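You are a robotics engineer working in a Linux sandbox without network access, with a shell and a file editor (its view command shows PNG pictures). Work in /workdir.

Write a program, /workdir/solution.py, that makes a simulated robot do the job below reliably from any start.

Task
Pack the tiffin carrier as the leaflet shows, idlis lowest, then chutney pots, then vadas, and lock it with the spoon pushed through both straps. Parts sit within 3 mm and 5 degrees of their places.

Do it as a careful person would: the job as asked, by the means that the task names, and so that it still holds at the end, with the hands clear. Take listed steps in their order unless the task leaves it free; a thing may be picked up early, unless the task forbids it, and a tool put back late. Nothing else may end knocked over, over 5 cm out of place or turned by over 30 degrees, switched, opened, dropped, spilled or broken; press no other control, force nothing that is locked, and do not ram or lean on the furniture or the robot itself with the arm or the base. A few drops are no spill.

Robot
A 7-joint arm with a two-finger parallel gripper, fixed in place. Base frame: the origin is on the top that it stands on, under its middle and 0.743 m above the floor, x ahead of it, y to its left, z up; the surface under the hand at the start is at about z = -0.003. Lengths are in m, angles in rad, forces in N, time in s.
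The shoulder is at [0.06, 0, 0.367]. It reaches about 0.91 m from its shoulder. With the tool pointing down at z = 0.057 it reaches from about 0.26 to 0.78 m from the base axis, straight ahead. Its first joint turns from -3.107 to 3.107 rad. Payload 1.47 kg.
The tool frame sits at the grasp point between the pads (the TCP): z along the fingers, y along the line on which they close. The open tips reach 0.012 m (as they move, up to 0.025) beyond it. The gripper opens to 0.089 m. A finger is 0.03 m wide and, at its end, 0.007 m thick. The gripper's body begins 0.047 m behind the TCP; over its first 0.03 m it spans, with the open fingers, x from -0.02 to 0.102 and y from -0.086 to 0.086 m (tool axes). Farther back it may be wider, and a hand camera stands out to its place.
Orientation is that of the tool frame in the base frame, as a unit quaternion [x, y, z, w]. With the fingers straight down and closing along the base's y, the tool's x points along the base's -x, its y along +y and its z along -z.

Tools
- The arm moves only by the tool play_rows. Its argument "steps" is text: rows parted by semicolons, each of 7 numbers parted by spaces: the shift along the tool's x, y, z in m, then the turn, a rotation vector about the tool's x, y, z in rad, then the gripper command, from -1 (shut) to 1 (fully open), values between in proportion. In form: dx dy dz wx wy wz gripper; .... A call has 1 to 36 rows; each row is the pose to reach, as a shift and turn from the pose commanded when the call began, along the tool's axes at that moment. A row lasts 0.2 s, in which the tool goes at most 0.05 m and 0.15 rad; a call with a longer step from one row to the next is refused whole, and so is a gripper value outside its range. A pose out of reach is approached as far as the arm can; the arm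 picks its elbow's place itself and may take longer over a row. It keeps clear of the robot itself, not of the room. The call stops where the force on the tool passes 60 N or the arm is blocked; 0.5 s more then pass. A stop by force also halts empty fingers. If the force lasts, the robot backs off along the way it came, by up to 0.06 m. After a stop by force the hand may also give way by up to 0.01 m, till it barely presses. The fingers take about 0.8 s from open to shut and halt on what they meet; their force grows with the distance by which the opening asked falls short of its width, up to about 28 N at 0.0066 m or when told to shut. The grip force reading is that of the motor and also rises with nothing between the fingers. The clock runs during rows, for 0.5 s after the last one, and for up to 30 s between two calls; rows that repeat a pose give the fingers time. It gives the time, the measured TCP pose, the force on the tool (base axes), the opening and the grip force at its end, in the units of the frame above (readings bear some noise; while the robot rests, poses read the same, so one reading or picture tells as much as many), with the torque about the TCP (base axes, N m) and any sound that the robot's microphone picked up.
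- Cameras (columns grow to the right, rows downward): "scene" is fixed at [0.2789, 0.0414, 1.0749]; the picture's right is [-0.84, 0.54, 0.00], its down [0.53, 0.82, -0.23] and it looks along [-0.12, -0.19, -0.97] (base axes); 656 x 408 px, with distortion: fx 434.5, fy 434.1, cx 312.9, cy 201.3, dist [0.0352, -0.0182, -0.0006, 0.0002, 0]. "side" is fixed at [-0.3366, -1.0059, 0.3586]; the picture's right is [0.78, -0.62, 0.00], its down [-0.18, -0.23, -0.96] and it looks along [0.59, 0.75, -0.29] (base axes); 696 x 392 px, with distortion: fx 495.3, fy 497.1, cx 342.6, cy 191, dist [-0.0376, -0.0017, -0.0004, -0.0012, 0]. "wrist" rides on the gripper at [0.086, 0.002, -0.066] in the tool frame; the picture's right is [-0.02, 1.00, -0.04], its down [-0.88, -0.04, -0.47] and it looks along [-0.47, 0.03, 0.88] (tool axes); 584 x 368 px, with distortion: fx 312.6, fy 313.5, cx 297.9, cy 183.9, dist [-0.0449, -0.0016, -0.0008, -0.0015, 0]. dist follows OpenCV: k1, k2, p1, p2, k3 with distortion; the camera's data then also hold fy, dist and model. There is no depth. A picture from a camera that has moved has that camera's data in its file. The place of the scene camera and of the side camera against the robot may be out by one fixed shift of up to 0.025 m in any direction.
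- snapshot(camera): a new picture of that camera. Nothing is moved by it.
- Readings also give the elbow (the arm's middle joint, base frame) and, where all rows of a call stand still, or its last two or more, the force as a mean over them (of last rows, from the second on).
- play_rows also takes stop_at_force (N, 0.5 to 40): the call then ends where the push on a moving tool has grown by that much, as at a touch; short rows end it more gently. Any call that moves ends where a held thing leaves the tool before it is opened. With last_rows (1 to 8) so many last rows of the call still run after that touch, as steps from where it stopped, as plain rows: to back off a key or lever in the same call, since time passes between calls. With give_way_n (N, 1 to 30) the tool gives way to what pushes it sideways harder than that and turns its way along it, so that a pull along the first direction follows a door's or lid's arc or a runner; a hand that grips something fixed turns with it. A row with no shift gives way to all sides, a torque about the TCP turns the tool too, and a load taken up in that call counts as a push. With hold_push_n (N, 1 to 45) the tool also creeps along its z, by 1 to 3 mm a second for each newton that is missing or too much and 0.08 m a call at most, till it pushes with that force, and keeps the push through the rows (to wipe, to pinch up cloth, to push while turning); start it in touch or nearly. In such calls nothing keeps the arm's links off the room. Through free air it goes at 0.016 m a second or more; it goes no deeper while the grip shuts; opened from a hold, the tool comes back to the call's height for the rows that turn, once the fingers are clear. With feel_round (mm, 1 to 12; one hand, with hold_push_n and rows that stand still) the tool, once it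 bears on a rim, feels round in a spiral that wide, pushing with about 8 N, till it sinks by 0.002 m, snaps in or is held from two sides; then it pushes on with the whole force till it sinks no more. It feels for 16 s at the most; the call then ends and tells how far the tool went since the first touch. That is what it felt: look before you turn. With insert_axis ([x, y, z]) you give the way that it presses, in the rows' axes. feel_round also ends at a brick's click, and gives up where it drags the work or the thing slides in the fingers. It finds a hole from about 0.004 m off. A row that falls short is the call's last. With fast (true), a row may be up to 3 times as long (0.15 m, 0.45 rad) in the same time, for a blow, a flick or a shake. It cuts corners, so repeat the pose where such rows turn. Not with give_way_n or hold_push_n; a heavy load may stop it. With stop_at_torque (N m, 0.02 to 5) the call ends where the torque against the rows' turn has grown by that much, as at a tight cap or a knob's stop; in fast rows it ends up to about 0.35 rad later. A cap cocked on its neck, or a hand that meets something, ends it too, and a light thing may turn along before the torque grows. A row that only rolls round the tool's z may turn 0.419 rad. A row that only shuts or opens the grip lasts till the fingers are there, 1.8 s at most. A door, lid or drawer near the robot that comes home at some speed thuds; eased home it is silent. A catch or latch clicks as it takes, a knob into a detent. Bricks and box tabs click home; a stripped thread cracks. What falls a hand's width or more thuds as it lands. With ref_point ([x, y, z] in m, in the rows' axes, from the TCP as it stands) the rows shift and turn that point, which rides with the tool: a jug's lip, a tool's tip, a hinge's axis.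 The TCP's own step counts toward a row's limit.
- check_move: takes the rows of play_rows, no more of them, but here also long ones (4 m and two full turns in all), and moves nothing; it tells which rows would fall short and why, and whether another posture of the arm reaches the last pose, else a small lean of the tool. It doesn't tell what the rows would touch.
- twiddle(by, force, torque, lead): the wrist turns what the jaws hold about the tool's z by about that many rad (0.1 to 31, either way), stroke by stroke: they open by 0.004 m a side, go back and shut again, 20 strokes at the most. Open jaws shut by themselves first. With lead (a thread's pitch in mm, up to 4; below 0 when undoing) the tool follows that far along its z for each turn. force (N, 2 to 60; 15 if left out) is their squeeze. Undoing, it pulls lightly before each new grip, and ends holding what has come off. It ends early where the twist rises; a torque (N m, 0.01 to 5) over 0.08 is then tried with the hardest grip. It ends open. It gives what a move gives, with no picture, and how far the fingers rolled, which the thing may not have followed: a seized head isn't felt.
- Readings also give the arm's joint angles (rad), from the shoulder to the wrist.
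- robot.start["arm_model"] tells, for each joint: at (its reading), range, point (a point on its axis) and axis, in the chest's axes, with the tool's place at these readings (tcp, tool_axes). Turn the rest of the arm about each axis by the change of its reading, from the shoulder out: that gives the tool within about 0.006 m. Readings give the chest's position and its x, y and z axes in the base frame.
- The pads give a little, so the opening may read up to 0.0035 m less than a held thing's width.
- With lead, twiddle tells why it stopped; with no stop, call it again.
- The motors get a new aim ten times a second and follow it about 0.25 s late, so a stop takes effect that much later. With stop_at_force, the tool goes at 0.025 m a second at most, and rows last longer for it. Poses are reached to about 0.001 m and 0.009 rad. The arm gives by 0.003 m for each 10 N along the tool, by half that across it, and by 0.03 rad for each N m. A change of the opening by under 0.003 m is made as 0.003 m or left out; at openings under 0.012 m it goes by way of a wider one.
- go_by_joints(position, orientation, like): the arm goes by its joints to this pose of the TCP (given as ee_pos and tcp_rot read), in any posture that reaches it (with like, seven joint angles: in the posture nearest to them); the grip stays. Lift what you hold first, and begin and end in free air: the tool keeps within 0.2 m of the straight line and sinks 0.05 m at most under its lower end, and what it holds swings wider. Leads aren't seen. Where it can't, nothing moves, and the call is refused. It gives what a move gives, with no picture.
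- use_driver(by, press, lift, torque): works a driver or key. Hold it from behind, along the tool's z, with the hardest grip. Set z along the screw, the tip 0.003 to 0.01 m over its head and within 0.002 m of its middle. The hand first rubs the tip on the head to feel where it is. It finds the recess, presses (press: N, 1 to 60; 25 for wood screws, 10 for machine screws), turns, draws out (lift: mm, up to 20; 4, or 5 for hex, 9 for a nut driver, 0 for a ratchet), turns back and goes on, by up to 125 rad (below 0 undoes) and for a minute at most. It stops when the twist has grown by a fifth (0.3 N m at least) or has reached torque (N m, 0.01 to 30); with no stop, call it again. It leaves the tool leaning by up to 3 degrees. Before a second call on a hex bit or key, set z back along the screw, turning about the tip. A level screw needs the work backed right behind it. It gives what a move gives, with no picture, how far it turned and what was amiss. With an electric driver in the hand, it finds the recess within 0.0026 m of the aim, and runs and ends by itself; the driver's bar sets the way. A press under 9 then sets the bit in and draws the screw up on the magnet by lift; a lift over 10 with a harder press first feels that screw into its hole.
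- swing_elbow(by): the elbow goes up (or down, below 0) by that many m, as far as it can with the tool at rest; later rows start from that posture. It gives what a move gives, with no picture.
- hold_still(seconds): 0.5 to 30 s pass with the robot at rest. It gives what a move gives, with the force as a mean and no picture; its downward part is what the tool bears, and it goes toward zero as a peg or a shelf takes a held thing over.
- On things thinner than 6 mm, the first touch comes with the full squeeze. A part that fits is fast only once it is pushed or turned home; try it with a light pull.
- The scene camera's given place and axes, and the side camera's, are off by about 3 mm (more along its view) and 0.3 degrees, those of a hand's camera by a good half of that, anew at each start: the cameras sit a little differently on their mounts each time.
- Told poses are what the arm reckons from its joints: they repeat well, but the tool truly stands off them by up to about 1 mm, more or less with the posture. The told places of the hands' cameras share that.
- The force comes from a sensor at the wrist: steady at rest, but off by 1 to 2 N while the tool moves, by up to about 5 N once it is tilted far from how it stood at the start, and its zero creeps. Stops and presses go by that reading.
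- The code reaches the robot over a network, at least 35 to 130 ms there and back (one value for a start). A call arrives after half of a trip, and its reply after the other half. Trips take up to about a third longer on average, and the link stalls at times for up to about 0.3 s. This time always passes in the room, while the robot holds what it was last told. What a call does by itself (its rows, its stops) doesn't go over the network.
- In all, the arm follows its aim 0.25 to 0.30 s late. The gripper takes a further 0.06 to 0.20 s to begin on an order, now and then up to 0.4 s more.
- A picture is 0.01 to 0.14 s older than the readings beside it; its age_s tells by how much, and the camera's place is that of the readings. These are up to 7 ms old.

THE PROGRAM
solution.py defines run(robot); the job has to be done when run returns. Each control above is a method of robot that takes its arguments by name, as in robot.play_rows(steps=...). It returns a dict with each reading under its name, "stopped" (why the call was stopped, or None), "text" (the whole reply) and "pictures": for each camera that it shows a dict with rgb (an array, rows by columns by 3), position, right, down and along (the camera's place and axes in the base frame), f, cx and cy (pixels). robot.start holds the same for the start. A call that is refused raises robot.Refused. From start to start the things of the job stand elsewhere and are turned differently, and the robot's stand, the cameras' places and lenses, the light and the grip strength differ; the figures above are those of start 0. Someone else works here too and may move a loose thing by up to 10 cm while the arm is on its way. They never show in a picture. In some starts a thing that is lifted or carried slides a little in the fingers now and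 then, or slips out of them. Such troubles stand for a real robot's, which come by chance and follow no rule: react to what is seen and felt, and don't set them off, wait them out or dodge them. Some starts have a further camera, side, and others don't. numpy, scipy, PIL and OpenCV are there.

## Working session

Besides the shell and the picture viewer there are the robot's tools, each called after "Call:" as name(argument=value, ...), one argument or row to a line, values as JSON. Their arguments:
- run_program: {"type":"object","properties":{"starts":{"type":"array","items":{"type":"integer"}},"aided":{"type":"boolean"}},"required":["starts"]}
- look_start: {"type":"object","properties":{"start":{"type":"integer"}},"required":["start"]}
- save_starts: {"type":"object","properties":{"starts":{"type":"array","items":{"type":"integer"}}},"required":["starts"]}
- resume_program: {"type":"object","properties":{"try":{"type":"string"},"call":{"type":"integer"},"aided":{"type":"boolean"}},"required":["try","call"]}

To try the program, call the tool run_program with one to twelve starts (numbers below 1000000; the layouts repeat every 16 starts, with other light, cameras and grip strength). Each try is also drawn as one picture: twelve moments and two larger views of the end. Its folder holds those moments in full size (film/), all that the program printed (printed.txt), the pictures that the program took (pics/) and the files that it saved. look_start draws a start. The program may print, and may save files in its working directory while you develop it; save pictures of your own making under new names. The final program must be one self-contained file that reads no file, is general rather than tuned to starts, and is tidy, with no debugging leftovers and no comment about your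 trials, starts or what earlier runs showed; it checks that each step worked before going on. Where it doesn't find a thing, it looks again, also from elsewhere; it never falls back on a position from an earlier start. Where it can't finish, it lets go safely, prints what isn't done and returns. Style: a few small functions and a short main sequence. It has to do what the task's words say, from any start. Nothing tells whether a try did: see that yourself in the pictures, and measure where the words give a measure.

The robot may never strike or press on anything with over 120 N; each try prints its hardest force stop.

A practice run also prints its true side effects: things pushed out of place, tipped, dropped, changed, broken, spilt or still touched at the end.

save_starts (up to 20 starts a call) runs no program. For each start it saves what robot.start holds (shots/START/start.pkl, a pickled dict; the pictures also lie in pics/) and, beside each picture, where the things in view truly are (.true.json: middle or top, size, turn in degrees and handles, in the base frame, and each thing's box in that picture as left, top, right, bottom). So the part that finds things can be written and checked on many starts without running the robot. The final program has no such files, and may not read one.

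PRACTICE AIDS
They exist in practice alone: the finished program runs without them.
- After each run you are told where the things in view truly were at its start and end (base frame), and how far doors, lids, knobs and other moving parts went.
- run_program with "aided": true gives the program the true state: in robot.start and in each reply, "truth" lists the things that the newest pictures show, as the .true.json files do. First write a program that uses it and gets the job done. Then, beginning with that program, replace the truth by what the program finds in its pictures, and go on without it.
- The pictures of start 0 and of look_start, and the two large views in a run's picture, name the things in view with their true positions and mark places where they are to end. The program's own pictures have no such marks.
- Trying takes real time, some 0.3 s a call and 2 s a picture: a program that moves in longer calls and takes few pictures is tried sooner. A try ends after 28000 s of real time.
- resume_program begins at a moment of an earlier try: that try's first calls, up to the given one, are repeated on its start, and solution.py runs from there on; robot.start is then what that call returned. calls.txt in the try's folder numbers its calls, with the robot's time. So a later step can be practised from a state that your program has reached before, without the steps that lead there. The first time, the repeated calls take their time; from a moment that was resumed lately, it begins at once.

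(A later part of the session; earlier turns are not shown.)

```bash
cd /workdir && cat src/shapes.py src/bench.py
```

```text
# Shapes are in nominal millimetres from the middle of a thing's foot; the true scale is measured.
# An edge is a set of rows: point, direction, the half widths of its rounding, and the side it is seen from.
BOTH, NEAR, FAR = 0, 1, -1
BINS = 12
RED, BROWN, PALE, DARK, LIGHT, GREEN, HOLE, PRINT = range(BINS, BINS + 8)
Shape = namedtuple("Shape", "edges patches body")


def ring(r, z, n=48, side=BOTH, rounding=(0, 0), x=0, squash=1.0):
    out, along = unit(np.arange(n) * 360 / n), unit(np.arange(n) * 360 / n + 90) * [1, squash, 1]
    return np.c_[r * out * [1, squash, 1] + [x, 0, z], along / span(along)[:, None], np.tile([*rounding, side], (n, 1))]


def line(a, b, n, side=BOTH, rounding=(0, 0)):
    way = np.subtract(b, a)
    return np.c_[a + (np.arange(n)[:, None] + 0.5) / n * way,
                 np.tile([*way / np.linalg.norm(way), *rounding, side], (n, 1))]


def box(x0, x1, y, z, nx, ny, side=BOTH):
    corners = [(x0, -y, z), (x1, -y, z), (x1, y, z), (x0, y, z), (x0, -y, z)]
    return np.vstack([line(a, b, n, side) for a, b, n in zip(corners, corners[1:], (nx, ny, nx, ny))])


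def twice(*edges):
    """The edges and their copies half a turn round."""
    edges = np.vstack(edges)
    return np.vstack([edges, edges * [-1, -1, 1, -1, -1, 1, 1, 1, 1]])


def open_fingers(grow):
    """Their outline as the hand's camera sees it, in the tool's axes."""
    tip, far, side = 11.7 + 1.5 * grow, -15.3 - 1.5 * grow, 51.9 + grow
    one = np.vstack([line((-10, 44.8, tip), (10, 44.8, tip), 10), line((far, 44.8, 5), (far, 44.8, -17), 8),
                     line((15.3, side, 6), (15.3, side, -3), 8), line((14.1, 47, tip), (14.1, 50, tip), 6)])
    return np.vstack([one, one * [1, -1, 1, 1, -1, 1, 1, 1, 1]])


def shape(edges, patches=(), body=()):
    patches = [np.c_[edge[:, :3], np.full(len(edge), colour)] for colour, edge in patches]
    return Shape(np.vstack(edges), np.vstack([np.zeros((0, 4)), *patches]), np.vstack(body or edges)[:, :3])


BASE = np.vstack([ring(67.3, 3.5), ring(61.2, 8.5, 32), ring(58, 4.5, 32, FAR)])
BOWL = ring(23, 14, 40, squash=17 / 23)
GRIP = twice(line((-34, 0, 42), (34, 0, 42), 12, rounding=(7, 7)), line((36, -5, 44), (36, 5, 44), 3))
FOOD = ("idli", "vada", "pot")
ROUND = {"tin": (60, 46), "lid": (62, 9), "idli": (21, 17), "vada": (23, 16), "pot": (23, 30)}
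SHAPES = {
    "tin": shape([ring(62.1, 45, rounding=(0.2, 1)), ring(59.4, 45.7, 24), ring(59.2, 6.6, 32, FAR), ring(61.5, 6.7, 32, NEAR)],
                 body=[ring(r, z, 100) for r in (58.5, 62) for z in (46, 34, 22)]),
    "lid": shape([ring(62.1, 6.7, 64, rounding=(0.2, 1.1)), ring(15, 27, 24)], body=[ring(62, 9, 100), ring(14, 28, 24)]),
    "base": shape([BASE], [(GREEN, ring(73, 0, 12))]),
    "frame": shape([BASE, twice(*[line((x, y, 20), (x, y, 169), 10) for x in (64.5, 67.5) for y in (-11, 11)],
                                *[line((x, -5, z), (x, 5, z), 4) for x in (64.5, 67.5) for z in (157, 175)])],
                   body=[twice(*[line((x, y, 0), (x, y, 178), 30) for x in (64.5, 67.5) for y in (-11, 0, 11)]),
                         ring(67, 4, 80), ring(61, 10, 80)]),
    "idli": shape([ring(14.4, 10, 32, rounding=(6.7, 7.5))], [(PALE, ring(11, 18, 10))],
                  [ring(21, 10, 36), ring(20.5, 13.3, 36), ring(18, 16.5, 24), ring(10, 19.5, 12)]),
    "vada": shape([ring(14, 10, 32, rounding=(10, 10))], [(BROWN, ring(15, 19, 12)), (HOLE, ring(1, 14, 6))],
                  [ring(24, 10, 36), ring(22.5, 15, 36), ring(16, 20, 24)]),
    "pot": shape([ring(22.5, 26.2, 32, rounding=(0.2, 3.7))], [(RED, ring(15, 30, 12)), (RED, ring(2, 30, 6))],
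                 [ring(23, z, 36) for z in (30, 20, 10)] + [ring(12, 30, 16)]),
    "handle": shape([box(-74, 74, 16.25, 3, 14, 5), twice(box(63.2, 68.8, 12.3, 4, 1, 4)), GRIP],
                    [(DARK, line((-33, 0, 42), (33, 0, 42), 15))],
                    [box(-74, 74, 16, 4, 30, 8), box(-42, 42, 7, 47, 20, 3), box(-52, 52, 9, 25, 20, 4)]),
    "spoon": shape([BOWL, line((-180, -4.5, 13), (-25, -4.5, 13), 24),
                    line((-25, 4.5, 13), (-180, 4.5, 13), 24)],
                   body=[BOWL, box(-189, -23, 4.5, 15, 40, 2)]),
    "bowl": shape([BOWL]),
    "grip": shape([GRIP], [(DARK, line((-33, 0, 42), (33, 0, 42), 16))]),
    "fingers": shape([open_fingers(0)], [(DARK, open_fingers(-0.8)), (LIGHT, open_fingers(0.8))]),
    "rim": shape([line((x, -100, 12), (x, 100, 12), 20) for x in (0, -4)],
                 [(GREEN, line((12, -100, 0), (12, 100, 0), 10)), (PALE, line((-3, -100, 12), (-3, 100, 12), 10))]),
    "leaflet": shape([line((0, -200, 2), (0, 200, 2), 20)],
                     [(GREEN, line((-12, -215, 0), (-12, 215, 0), 20))] +
                     [(GREEN, line((0, y, 0), (40, y, 0), 10)) for y in (-240, 240)] +
                     [(PRINT, line((z / 2, -215, z), (z / 2, 215, z), 20)) for z in (8, 60, 120)],
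                     [line((z / 2 - 5, -240, z), (z / 2 - 5, 240, z), 30) for z in range(0, 300, 15)] +
                     [line((120, -600, z), (120, 600, z), 40) for z in range(0, 600, 30)]),
}
ANY = np.zeros(1)
TELLS = {  # the part to look for, its turns, the turns of the whole, the least score
    "pot": ("pot", ANY, ANY, 0.45), "vada": ("vada", ANY, ANY, 0.48), "idli": ("idli", ANY, ANY, 0.52),
    "tin": ("tin", ANY, ANY, 0.22), "lid": ("lid", ANY, ANY, 0.27),
    "frame": ("base", ANY, np.arange(0, 180, 2.0), 0.3),
    "handle": ("grip", np.arange(0, 180, 10.0), np.arange(0, 180, 2.0), 0.3),
    "spoon": ("bowl", np.arange(0, 180, 20.0), np.arange(0, 360, 1.5), 0.35)}


class Thing:
    def __init__(self, kind, p, yaw=0.0, score=0.0):
        self.kind, self.p, self.axes, self.score = kind, np.array(p, float), turn(yaw), score
        self.parts = []

    def put(self, p, axes):
        """Sets its place, and takes its parts along."""
        change = Rotation.from_matrix(axes @ self.axes.T).as_matrix()
        for part in self.parts:
            part.put(p + change @ (part.p - self.p), change @ part.axes)
        self.p, self.axes = p, axes

    @property
    def yaw(self):
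        return heading(self.axes[:, 0])

    @property
    def tilt(self):
        return np.degrees(np.arccos(min(self.axes[2, 2], 1)))


COUNTS = {"pot": 3, "vada": 3, "tin": 3, "frame": 1, "lid": 1, "handle": 1, "spoon": 1, "idli": 4}
TRAY_FLOOR = 4 * MM
PLATE = np.vstack([box(-147, 147, 180, z, 40, 50)[:, :3] + [0, 39, 0] for z in (50, 65, 85, 100)]) * MM
STAND = np.vstack([PLATE] + [ring(80, z, 24, x=60)[:, :3] * MM for z in range(100, 450, 25)])


def off_plate(points):
    return points - np.clip(points, PLATE.min(0), PLATE.max(0))


class Bench(Eyes):
    """Where everything on the table is."""

    def __init__(self, arm):
        super().__init__(arm)
        self.table, self.trays, self.carrier = 0.0, [], Thing("frame", UP)
        self.packed = self.carrier.parts

    @property
    def frame(self):
        return self.all("frame")[0]

    def middle(self, *kinds):
        return np.mean([thing.p for thing in self.all(*kinds)], 0) * FLAT + self.table * UP

    def tray_middle(self):
        return sum(rim.axes[:, 0] * (rim.axes[:, 0] @ rim.p) for rim in self.trays[0]) / 2

    def missing(self):
        return [kind for kind, count in COUNTS.items() if len(self.all(kind)) < count]

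    def add(self, kinds, views, centre, radius):
        """Adds what is missing of these kinds and shows in the views."""
        for kind in kinds:
            if kind in self.missing():
                self.things += self.find(kind, views, centre + 2 * MM * UP, radius, COUNTS[kind] - len(self.all(kind)))

    def guess_sizes(self, views, centre):
        """A first guess at the scale and at the table's height, by the likeliest round things."""
        things = [thing for kind in ("pot", "vada", "tin") for thing in self.search(kind, views, centre + TRAY_FLOOR * UP, 0.55, keep=3)]
        things, scores = things + self.search("base", views, centre, 0.55, keep=3), {}
        for self.scale, z in itertools.product(np.arange(0.92, 1.09, 0.02) * MM, np.arange(-16, 17, 2) * MM):
            scores[self.scale, z] = sum(self.match(thing, views, square(0.018, 1.5 * MM, (z,))).max() for thing in things)
        self.scale, self.table = max(scores, key=scores.get)

    def calibrate(self, views):
        for _ in range(2):
            self.fit(self.all(*COUNTS), views, (5, 5, 0, 2), calibrate=True)
        if self.all("pot", "tin"):
            self.table = np.median([thing.p[2] for thing in self.all("pot", "tin")]) - TRAY_FLOOR

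    def survey(self):
        """Looks from above where the scene camera points, then above the trays, then round about."""
        camera = self.arm.robot.start["pictures"]["scene"]
        aim = camera["position"] - np.multiply(camera["along"], camera["position"][2] / camera["along"][2])
        self.arm.grip(OPEN)
        views = self.look_round(aim)
        self.find_mount(views)
        self.guess_sizes(views, aim)
        spots = []
        for kinds in (("pot", "vada"), ("tin", "frame")):
            self.add(kinds, views, aim + self.table * UP, 0.55)
            spots.append(self.middle(kinds[0]) if self.all(kinds[0]) else 2 * aim - np.mean([aim] + spots, 0))
            views += self.look_round(spots[-1])
            self.calibrate(views)
        nearer = -0.12 * unit(self.arm.bearing(aim))
        for spot in spots + [aim]:
            self.take_stock(views, aim + self.table * UP)
            if not self.missing():
                return
            views += self.look_round(spot + nearer)
        raise Trouble("not found: " + ", ".join(self.missing()))

    def take_stock(self, views, centre):
        self.things = []
        self.add(("pot", "vada", "tin", "frame"), views, centre, 0.55)
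        self.calibrate(views)
        if self.all("frame") and self.all("pot") and self.all("tin"):
            food, tins = self.middle("pot", "vada"), self.middle("tin")
            self.things += self.search("leaflet", views, self.middle("frame"), 0.3, 0.01, np.arange(0, 360, 3.0))
            self.add(("spoon",), views, food, 0.28)
            self.add(COUNTS, views, centre, 0.55)
            self.calibrate(views)
            self.trays = [self.find_tray(views, p) for p in (food, tins)]
            for thing in self.things:
                self.settle(thing)

    def obstacles(self, near, skip):
        """Points on all that the hand could touch near a place."""
        others = [thing for thing in self.things if thing is not skip or thing.kind == "frame"]
        points = [STAND] + [self.place(thing, SHAPES[thing.kind].body) for thing in others]
        for rims in self.trays:
            along = np.vstack([self.place(rim, line((x, -250, 13), (x, 250, 13), 100)[:, :3]) for rim in rims for x in (0, -6)])
            points.append(along[np.all([self.local(rim, along)[:, 0] < 1 for rim in rims], 0)])
        points = np.vstack(points)
        return points[span(points - near) < 0.07 + 3 * np.maximum(points[:, 2] - near[2], 0) + 0.06 * (skip.kind == "tin")]

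    def ground(self, p):
        """Height of the tray's floor or of the table under a point."""
        on_tray = any(all(self.local(rim, p)[0] < 0 for rim in rims) for rims in self.trays)
        return self.table + TRAY_FLOOR * on_tray

    def settle(self, thing):
        """Takes the known height of the ground for a thing that stands on it."""
        if abs(thing.p[2] - self.ground(thing.p)) < 3 * MM:
            thing.p = thing.p * FLAT + self.ground(thing.p) * UP

    def track(self, thing, views, shifts, least, spins=(0,), hinge=None):
        """Follows a thing that should be about where it was, or turned round a hinge; tells whether it is."""
        p, axes, scores = thing.p, thing.axes, []
        was = self.match(thing, views[-1:])[0]  #DBG
        pivot, axis = hinge or (p, UP)
        turns = Rotation.from_rotvec(np.outer(spins, axis), degrees=True).as_matrix()
        for by, change in zip(spins, turns):
            thing.put(pivot + change @ (p - pivot), change @ axes)
            scores.append(self.match(thing, views, shifts) - 0.08 * ramp(span(shifts), 0, 0.007) - min(abs(by), 4) / 100)
        spin, shift = divmod(np.argmax(scores), len(shifts))
        thing.put(pivot + turns[spin] @ (p - pivot) + shifts[shift], turns[spin] @ axes)
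        self.fit([thing], views, (3, 3 * shifts[:, 2].any(), 3 * bool(hinge), 0 if thing.kind in ROUND else 2))
        thing.score = self.match(thing, views[-1:])[0]
        found = thing.score > least * TELLS[thing.kind][3]
        log('track' if found else 'LOST', thing, 'by', np.round((thing.p - p) / MM, 1), true_of(thing), 'was%.2f' % was, '+%d' % len(thing.parts))  #DBG
        if not found:
            thing.put(p, axes)
        return found

    def carrier_shows(self, view):
        """Whether the frame, with all that is in it, plainly stands where it stood."""
        log('shows %.2f' % self.match(self.carrier, [view], square(MM, MM / 2)).max(), true_of(self.frame))  #DBG
        return self.match(self.carrier, [view], square(MM, MM / 2)).max() > 0.19

    def track_carrier(self, views, spin=20):
        """Follows the frame with all that is in it, then the frame and the top tin each by itself."""
        self.carrier.p, self.carrier.axes = self.frame.p, self.frame.axes
        if not self.track(self.carrier, views, square(0.012), 0.6, spins=range(-spin, spin + 1, 2)):
            return False
        self.track(self.frame, views, square(0.002, MM / 2), 0.65, spins=np.arange(-2, 2.1, 0.5))
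        for tin in self.top_tin():
            self.track(tin, views, square(0.003), 1.0)
        return True

    def top_tin(self):
        return [thing for thing in self.packed if thing.kind == "tin"][-1:]

    def find_carrier(self):
        """Looks round for the frame with all that is in it."""
        views, carrier, shifts = self.look_round(self.frame.p), self.carrier, square(0.12, 0.003)
        carrier.put(carrier.p + shifts[self.match(carrier, views, shifts).argmax()], carrier.axes)
        self.track_carrier(views, 88)
        log('find_carrier', carrier, true_of(carrier))  #DBG

    def target(self, kind, place):
        """Where a thing's foot is to end; food goes half of the way with its tin."""
        play = sum((tin.p - self.frame.p) * FLAT for tin in self.top_tin() if kind in FOOD)
        return self.place(self.frame, place) + play / 2

    def find_again(self, thing, hand, goal):
        """Looks round above where a thing was, where the hand was and where it belongs, till it is found."""
        self.things.remove(thing)
        for spot in (thing.p, hand, goal):
            views = self.look_round(spot)
            found = self.find(thing.kind, views, spot * FLAT + (self.table + 2 * MM) * UP, 0.22)
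            found += self.find(thing.kind, views, goal, 0.045)
            log('find_again', found)  #DBG
            if found:
                best = max(found, key=lambda t: t.score)
                thing.put(best.p, best.axes)
                self.settle(thing)
                self.things.append(thing)
                return
        raise Lost(f"the {thing.kind} is not to be found")
```

```bash
cd /workdir && cat src/vision.py; cat lg; cat t11.py; ls runs | tail -12
```

```text
def ramp(value, low, high):
    return np.clip((value - low) / (high - low), 0, 1)


def sample(image, pixels):
    pixels = pixels.astype(np.float32)
    return cv2.remap(image, pixels[..., 0], pixels[..., 1], cv2.INTER_LINEAR, borderMode=cv2.BORDER_REPLICATE)


def balance(rgb):
    """Gains that undo the light's colour cast, from a picture that mostly shows the green table."""
    red, green, _ = cv2.split(cv2.blur(np.float32(rgb) + 10, (5, 5)))
    return np.clip(0.79 / np.percentile(red / green, 22), 0.75, 1.2), 1, 1


class View:
    """A picture without its distortion, with maps of its edges by direction and of its colours."""

    def __init__(self, picture, arm, mount, gains):
        self.lens = np.array([[picture["f"], 0, picture["cx"]],
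                              [0, picture.get("fy", picture["f"]), picture["cy"]], [0, 0, 1]])
        height, width = picture["rgb"].shape[:2]
        dist = np.array(picture.get("dist", np.zeros(5)), float)
        maps = cv2.initUndistortRectifyMap(self.lens, dist, None, self.lens, (width, height), cv2.CV_32FC1)
        rgb = cv2.remap(np.asarray(picture["rgb"], np.uint8), *maps, cv2.INTER_CUBIC, borderMode=cv2.BORDER_REPLICATE)
        self.rgb = cv2.GaussianBlur(rgb.astype(np.float32), (0, 0), 0.7)
        self.tone = np.sqrt(self.rgb + 10)
        u, _, v = np.linalg.svd([picture["right"], picture["down"], picture["along"]])
        self.told = np.array(picture["position"]), u @ v
        self.tcp, self.tool = arm.p, arm.axes
        self.remount(mount)
        self.clear = np.pad(np.ones((height - 6, width - 6), np.uint8), 3)
        self.mask_hand(arm)
        self.maps = (np.concatenate([self.edge_maps(), self.colour_maps(gains)]) * 100).astype(np.int8)

    def remount(self, mount):
        """Corrects the told place and axes by a shift and a turn along the tool's axes."""
        self.p = self.told[0] + self.tool @ mount[:3]
        self.matrix = self.lens @ Rotation.from_rotvec(self.tool @ mount[3:]).apply(self.told[1])

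    def project(self, points):
        q = (points - self.p) @ self.matrix.T
        return q[..., :2] / np.maximum(q[..., 2:], MM)

    def mask_hand(self, arm):
        for low, high in list(zip(*hand_boxes(arm.gap, arm.gap)))[:7]:
            corners = np.array(list(itertools.product(*zip(np.maximum(low, [-1, arm.gap / 2, -1]) - MM, high + MM))))
            for mirror in ([1, 1, 1], [1, -1, 1]):
                hull = cv2.convexHull(self.project(arm.p + corners * mirror @ self.tool.T).astype(np.int32))
                cv2.fillConvexPoly(self.clear, hull, 0)

    def edge_maps(self):
        gx, gy = (cv2.Scharr(self.tone, cv2.CV_32F, i, 1 - i, scale=1 / 32) for i in (1, 0))
        a, b = (gx * gx - gy * gy).sum(2), (2 * gx * gy).sum(2)
        size = np.sqrt(np.hypot(a, b))
        ridge = size / np.hypot(cv2.dilate(size, np.ones((3, 3))), 2.5 * np.median(size) + 0.01)
        normal = np.arctan2(b, a) / 2
        fits = [np.sin(normal - np.float32(k * np.pi / BINS)) ** 2 for k in range(BINS)]
        return [ridge ** 2 * ((fit * fit) ** 2 - 0.27) / 0.73 for fit in fits]

    def colour_maps(self, gains):
        r, g, b = cv2.split((self.rgb + 10) * np.float32(gains))
        top, warm = np.maximum(np.maximum(r, g), b), (r - g) / (r + g)
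        vivid = 1 - np.minimum(np.minimum(r, g), b) / top
        light = top / np.median(top)
        pale = ramp(vivid, 0.5, 0.35) * ramp(warm, -0.09, -0.04) * ramp(light, 0.5, 1.2)
        return [ramp(warm, 0.22, 0.36),
                ramp(warm, 0.08, 0.15) * ramp(warm, 0.48, 0.33) * ramp((g - b) / r, 0.03, 0.15),
                pale,
                ramp(light, 0.85, 0.6) * ramp(vivid, 0.4, 0.25),
                ramp(light, 0.55, 0.75),
                ramp(warm, -0.03, -0.07),
                ramp(r / cv2.dilate(r, np.ones((15, 15))), 0.85, 0.6) * ramp(warm, -0.15, 0),
                ramp(cv2.erode(r, np.ones((25, 25))) / r, 0.9, 0.7) * pale]

    def cells(self, x, y):
        """Flat indices of pixels; those outside fall on the masked border."""
        height, width = self.clear.shape
        return np.clip(y + 0.5, 0, height - 1).astype(np.int32) * width + np.clip(x + 0.5, 0, width - 1).astype(np.int32)

    def shows(self, p, margin=0.0):
        x, y, z = self.matrix @ (p - self.p)
        height, width = self.clear.shape
        pad = 1.5 * margin * self.lens[0, 0]
        return z > 0.02 and -pad < x < width * z + pad and -pad < y < height * z + pad

    def misfit(self, points, way, reach):
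        """For outline points: how many pixels off the nearest edge lies, pixels per metre of shift, and a weight."""
        normal, pixels = way[:, ::-1] * [-1, 1], self.project(points)
        steps = np.arange(-reach - 1, reach + 1.01, 0.25)
        across = pixels[:, None] + steps[:, None] * normal[:, None]
        profile = sum(sample(self.tone, across + k * way[:, None]) for k in (-1.5, 0, 1.5)) / 3
        slope = cv2.GaussianBlur(np.linalg.norm(profile[:, 4:] - profile[:, :-4], axis=2), (5, 1), 1.2)
        before, mid, after, steps = slope[:, 1:-3], slope[:, 2:-2], slope[:, 3:-1], steps[4:-4]
        peaks = mid * (mid >= before) * (mid > after)
        best = np.argmax(np.sqrt(peaks) * np.exp(-0.7 * (steps / reach) ** 2), 1)
        strength = peaks[np.arange(len(best)), best]
        rates = np.stack([((self.project(points + d) - pixels) * normal).sum(1) for d in np.eye(3) * 1e-5], 1) / 1e-5
        return steps[best], rates, ramp(strength, 0.08, 0.4) * self.clear.take(self.cells(*pixels.T))


def robust_step(jacobian, errors, weights, offset, spread):
    """The change that best explains pixel errors, for unknowns that are offset from a guess of known spread."""
    step = np.zeros(len(spread))
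    for width in (2.0, 1.0, 0.7, 0.5):
        weighted = jacobian.T * weights / (1 + ((errors - jacobian @ step) / width) ** 2)
        step = np.linalg.solve(weighted @ jacobian + np.diag(spread ** -2.0), weighted @ errors - offset / spread ** 2)
    return step


def square(half, step=MM, heights=(0,)):
    ticks = np.arange(-round(half / step), round(half / step) + 1) * step
    return np.array(list(itertools.product(ticks, ticks, heights)))


class Eyes:
    """Finds things by laying their shapes over the hand camera's pictures."""

    def __init__(self, arm):
        self.arm, self.scale, self.mount, self.gains, self.things = arm, MM, np.zeros(6), None, []

    def all(self, *kinds):
        return [thing for thing in self.things if thing.kind in kinds]

    def look(self):
        self.arm.rest()
        picture = self.arm.robot.snapshot(camera="wrist")["pictures"]["wrist"]
        self.gains = self.gains or balance(picture["rgb"])
        return View(picture, self.arm, self.mount, self.gains)

    def look_round(self, p):
        """Three pictures from high above a point."""
        views = []
        for side, back, lean in ((80, 0.06, 0), (180, 0.0, 20), (280, 0.06, 0)):
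            yaw = self.arm.bearing(p) + side
            with contextlib.suppress(Trouble):
                self.arm.travel(self.arm.gate(Pose(p - back * unit(yaw), yaw, lean)))
                views.append(self.look())
        return views

    def place(self, thing, points):
        return thing.p + np.asarray(points) * (MM if thing.kind in ("leaflet", "fingers") else self.scale) @ thing.axes.T

    def local(self, thing, points):
        return (points - thing.p) @ thing.axes / self.scale

    def hidden(self, points, thing, view):
        """Which of a thing's points lie behind other round things or behind the handle."""
        hidden = np.zeros(len(points), bool)
        for other in self.all("handle", *ROUND):
            if other is thing or span(other.p - thing.p) > 0.25:
                continue
            q, eye = self.local(other, points), self.local(other, view.p)
            radius, height = ROUND.get(other.kind, (0, 42))
            for z in (6, height / 2, height):
                crossing = q + (eye - q) * (z - q[:, 2:]) / (eye[2] - q[:, 2:])
                if other.kind == "handle":
                    behind = np.all(abs(crossing[:, :2]) < (50, 9), 1)
                else:
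                    behind = (span(crossing) < radius) != ((span(q) < radius) & (q[:, 2] > 3))
                hidden |= behind & (q[:, 2] < z)
        return hidden

    def outline(self, thing, view):
        """The points of a thing's edges that face the camera, and their directions in the picture."""
        if thing.parts:
            return map(np.vstack, zip(*[self.outline(part, view) for part in thing.parts if part.kind not in FOOD]))
        edges = SHAPES[thing.kind].edges
        points, along, up = self.place(thing, edges[:, :3]), edges[:, 3:6] @ thing.axes.T, thing.axes[:, 2]
        out = np.cross(along, up)
        facing, above = ((view.p - points) * out).sum(1), (view.p - points) @ up
        a, b = edges[:, 6:8].T * self.scale
        graze = np.arctan2(-b * facing, a * above)
        points = points + (a * np.cos(graze))[:, None] * out + (b * np.sin(graze))[:, None] * up
        shown = (edges[:, 8] == BOTH) | (edges[:, 8] * facing > 0.08 * above)
        if thing in self.things:
            shown &= ~self.hidden(points, thing, view)
        points, along = points[shown], along[shown]
        way = view.project(points + along * MM / 10) - view.project(points)
        return points, way / (span(way)[:, None] + 1e-12)

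    def match(self, thing, views, shifts=np.zeros((1, 3))):
        """How well the pictures show the thing at each shift, from 0 to about 1."""
        edges, patches, _ = SHAPES[thing.kind]
        found, seen = np.zeros((2, len(shifts)))
        for view in views:
            points, way = self.outline(thing, view)
            layers = np.r_[np.round(heading(way) / 180 * BINS) % BINS, patches[:, 3]].astype(np.int32)
            points = np.vstack([points, self.place(thing, patches[:, :3])])
            x, y, z = map(np.add.outer, np.float32(view.matrix @ shifts.T), np.float32(view.matrix @ (points - view.p).T))
            z = np.maximum(z, 1e-6)
            cells = view.cells(x / z, y / z)
            clear = view.clear.take(cells) | (thing.kind == "fingers")
            found += (view.maps.take(cells + layers * view.clear.size) * clear).sum(1) / 100
            seen += clear.sum(1)
        return found / (seen + 0.15 * (len(edges) + len(patches)))

    def fit(self, things, views, spread, reaches=(3, 2, 1.5), calibrate=False):
        """Fits things to the edges, and with calibrate the camera's mount and the scale, too.

        The spread tells how far they may shift (mm, level and up) and turn (degrees, tilt and yaw)."""
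        own = np.repeat(np.r_[np.multiply(spread[:2], MM), np.radians(spread[2:])], [2, 1, 2, 1])
        spread = np.r_[np.repeat([0.3 * MM, 0.02 * MM, 0.004, 0.05], [2, 1, 3, 1]) * calibrate, np.tile(own, len(things))] + 1e-8
        offset = np.zeros(len(spread))
        for reach in reaches:
            rows = [np.zeros((0, len(spread) + 2))]
            for (k, thing), view in itertools.product(enumerate(things), views):
                points, way = self.outline(thing, view)
                if view.clear.take(view.cells(*view.project(points).T)).any():
                    errors, rates, weights = view.misfit(points, way, reach)
                    rows.append(np.c_[-rates @ view.tool, np.cross(rates, points - view.p) @ view.tool,
                                      ((points - thing.p) * rates).sum(1),
                                      np.kron(np.eye(len(things))[k], np.c_[rates, np.cross(points - thing.p, rates)]),
                                      errors, weights])
            rows = np.vstack(rows)
            step = robust_step(rows[:, :-2], rows[:, -2], rows[:, -1], offset, spread)
            offset += step
            for thing, own in zip(things, step[7:].reshape(-1, 6)):
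                thing.put(thing.p + own[:3], Rotation.from_rotvec(own[3:]).as_matrix() @ thing.axes)
            if calibrate:
                self.mount, self.scale = self.mount + step[:6], self.scale * (1 + step[6])
                for view in views:
                    view.remount(self.mount)
        for thing in things:
            thing.score = self.match(thing, views)[0]

    def fit_crease(self, thing, view):
        """Centres a pale thing on pale ground by the crease in which its shading ends."""
        (points, way), shifts, tone = self.outline(thing, view), square(0.007, 0.3 * MM), view.tone.sum(2)
        pixels, normal = view.project(points + shifts[:, None]), way[:, ::-1] * [-1, 1]
        bends = np.diff([sample(tone, pixels + k * normal) for k in (-2.25, -0.75, 0.75, 2.25)], 2, axis=0)
        sharpness = np.hypot(np.maximum(bends.mean(0), 0), 0.7 * (bends[1] - bends[0]))
        thing.p = thing.p + shifts[np.sqrt(sharpness).sum(1).argmax()]
        log('crease', thing, true_of(thing))  #DBG

    def search(self, kind, views, centre, radius, step=0.003, yaws=(0.0,), keep=1, apart=0.03):
        """The likeliest places, well apart, for a thing of this kind within a radius of the centre."""
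        shifts, found = square(min(radius, 15 * step), step), []
        for tile in centre + square(radius, 31 * step):
            showing = [view for view in views if view.shows(tile, 25 * step)]
            for yaw in yaws if showing and span(tile - centre) < radius + 15 * step else ():
                scores = self.match(Thing(kind, tile, yaw), showing, shifts)
                for _ in range(min(keep, 3)):
                    best = scores.argmax()
                    found.append(Thing(kind, tile + shifts[best], yaw, scores[best]))
                    scores = scores * (span(shifts - shifts[best]) > apart)
        return best_apart(found, keep, apart)

    def covers(self, thing, p):
        """Whether a known thing takes up this place."""
        q = self.local(thing, p)
        if thing.kind in ROUND:
            return span(q) < ROUND[thing.kind][0] + 8 and -8 < q[2] < (4 if thing.kind == "tin" else 12)
        return q[0] > 0 and abs(q[1]) < 300 if thing.kind == "leaflet" else thing.kind == "spoon" and span(q) < 25

    def find(self, kind, views, centre, radius, count=1):
        """Up to so many things of a kind that are not yet known: first by a telling part, then by the whole shape."""
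        part, coarse, fine, least = TELLS[kind]
        found = []
        for guess in self.search(part, views, centre, radius, yaws=coarse, keep=count + 24):
            if not any(self.covers(other, guess.p) for other in self.things):
                found += self.search(kind, views, guess.p, 0.004, 0.002, fine)
                self.fit(found[-1:], views, (5, 3, 0, 5))
        return best_apart([thing for thing in found if thing.score > least], count, 0.03)

    def find_mount(self, views):
        """Measures where the camera sits by the outline of the open fingers."""
        shifts = np.array(list(itertools.product(np.arange(-7, 7.1, 0.5) * MM, repeat=3)))
        scores, fingers = 0, Thing("fingers", UP)
        for view in views:
            fingers.p, fingers.axes = view.tcp, view.tool
            scores = scores + self.match(fingers, [view], shifts @ view.tool.T)
        self.mount[:3] -= shifts[np.argsort(scores)[-8:]].mean(0)
        for view in views:
            view.remount(self.mount)

    def find_tray(self, views, centre):
        """The four rims of the tray round a point."""
        trays, steps = [], np.arange(0.04, 0.26, 0.001)[:, None]
        for yaws in np.arange(90)[:, None] + [0.0, 90, 180, 270]:
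            scores = [self.match(Thing("rim", centre, yaw), views, steps * unit(yaw)) for yaw in yaws]
            trays.append([Thing("rim", centre + steps[s.argmax()] * unit(yaw), yaw, s.max()) for s, yaw in zip(scores, yaws)])
        return max(trays, key=lambda rims: sum(rim.score for rim in rims))


def best_apart(things, keep, apart):
    kept = []
    for thing in sorted(things, key=lambda t: -t.score):
        if len(kept) < keep and all(span(thing.p - other.p) > apart for other in kept):
            kept.append(thing)
    return kept
#!/bin/bash
# lg run from to: the log between call numbers, compact (Q=1 keeps joints, M=1 moments, H=1 holds)
f=$(ls -d /workdir/runs/$1*|head -1)/log.txt
awk -v a=$2 -v b=$3 '{if(match($0,/^   #[0-9]+/)) k=substr($0,5)+0; if(k>=a&&k<=b)print}' $f | grep -v -E "check_move every|squeeze|${H:+XXX} hold t" | sed -E "s/; the commanded pose is now the measured one//; s/${M:+XXX} M \[[^]]*\]//; s/${Q:+XXX} q \[[^]]*\]//; s/ t[0-9]+ / /; s/ r-?0\.[0-4]//; s/ tilt0//; s/ t0\.0//; s/stopped in row ([0-9]+).*as much as was asked.*/TOUCH\1/; s/stop_at=/@/; s/ +/ /g; s/\[ /[/g; s/ \]/]/g" | cut -c1-${W:-170}
from vt import *
def state(run,call):
    f=max((int(re.search(r'state(\d+)',f)[1]),f) for f in glob.glob(f'/workdir/runs/{run}/state*.pkl') if int(re.search(r"state(\d+)",f)[1])<=max(call,60))[1]
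    d=L(f); b=bench(run)
    def th(q): t=m.Thing('x',m.UP); vars(t).update(q); return t
    b.things=[th(q) for q in d['things']]; b.packed=[b.things[i] for i in d['packed']]; b.mount,b.scale,b.table=d['mount'],d['scale'],d['table']; return b
def moment(run,k):
    c=L(f'/workdir/runs/{run}/s{k:03d}.pkl'); b=state(run,c['call']); v=view(c,b.mount); shown=[]
    for kk,t,_ in tracks(run):
        if kk==k:
            near=[o for o in b.all(t.kind) if np.linalg.norm(o.p-t.p)<.015]
            if near: near[0].p,near[0].axes=t.p,t.axes; t=near[0]
            else: b.things.append(t)
            shown.append(t)
    return b,v,shown
if __name__=='__main__':
    ims=[]; crop=os.environ.get('CROP')
    for a in sys.argv[1:]:
        run,ks=a.split(':')
        for k in map(int,ks.split(',')):
            b,v,shown=moment(run,k); shown=shown or b.things
            ims.append(draw(v,shown[-1:] if crop=='l' else shown[:1],b,size=400,pad=25) if crop else draw(v,shown,b,float(os.environ.get('Z',1)),False))
    cv2.imwrite('/tmp/a.png',tile(ims,int(os.environ.get('N',3))))
044_start20
045_start16
046_start22
046_start23
046_start27
046_start30
046_start32
046_start33
046_start34
046_start36
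046_start41
046_start47
```

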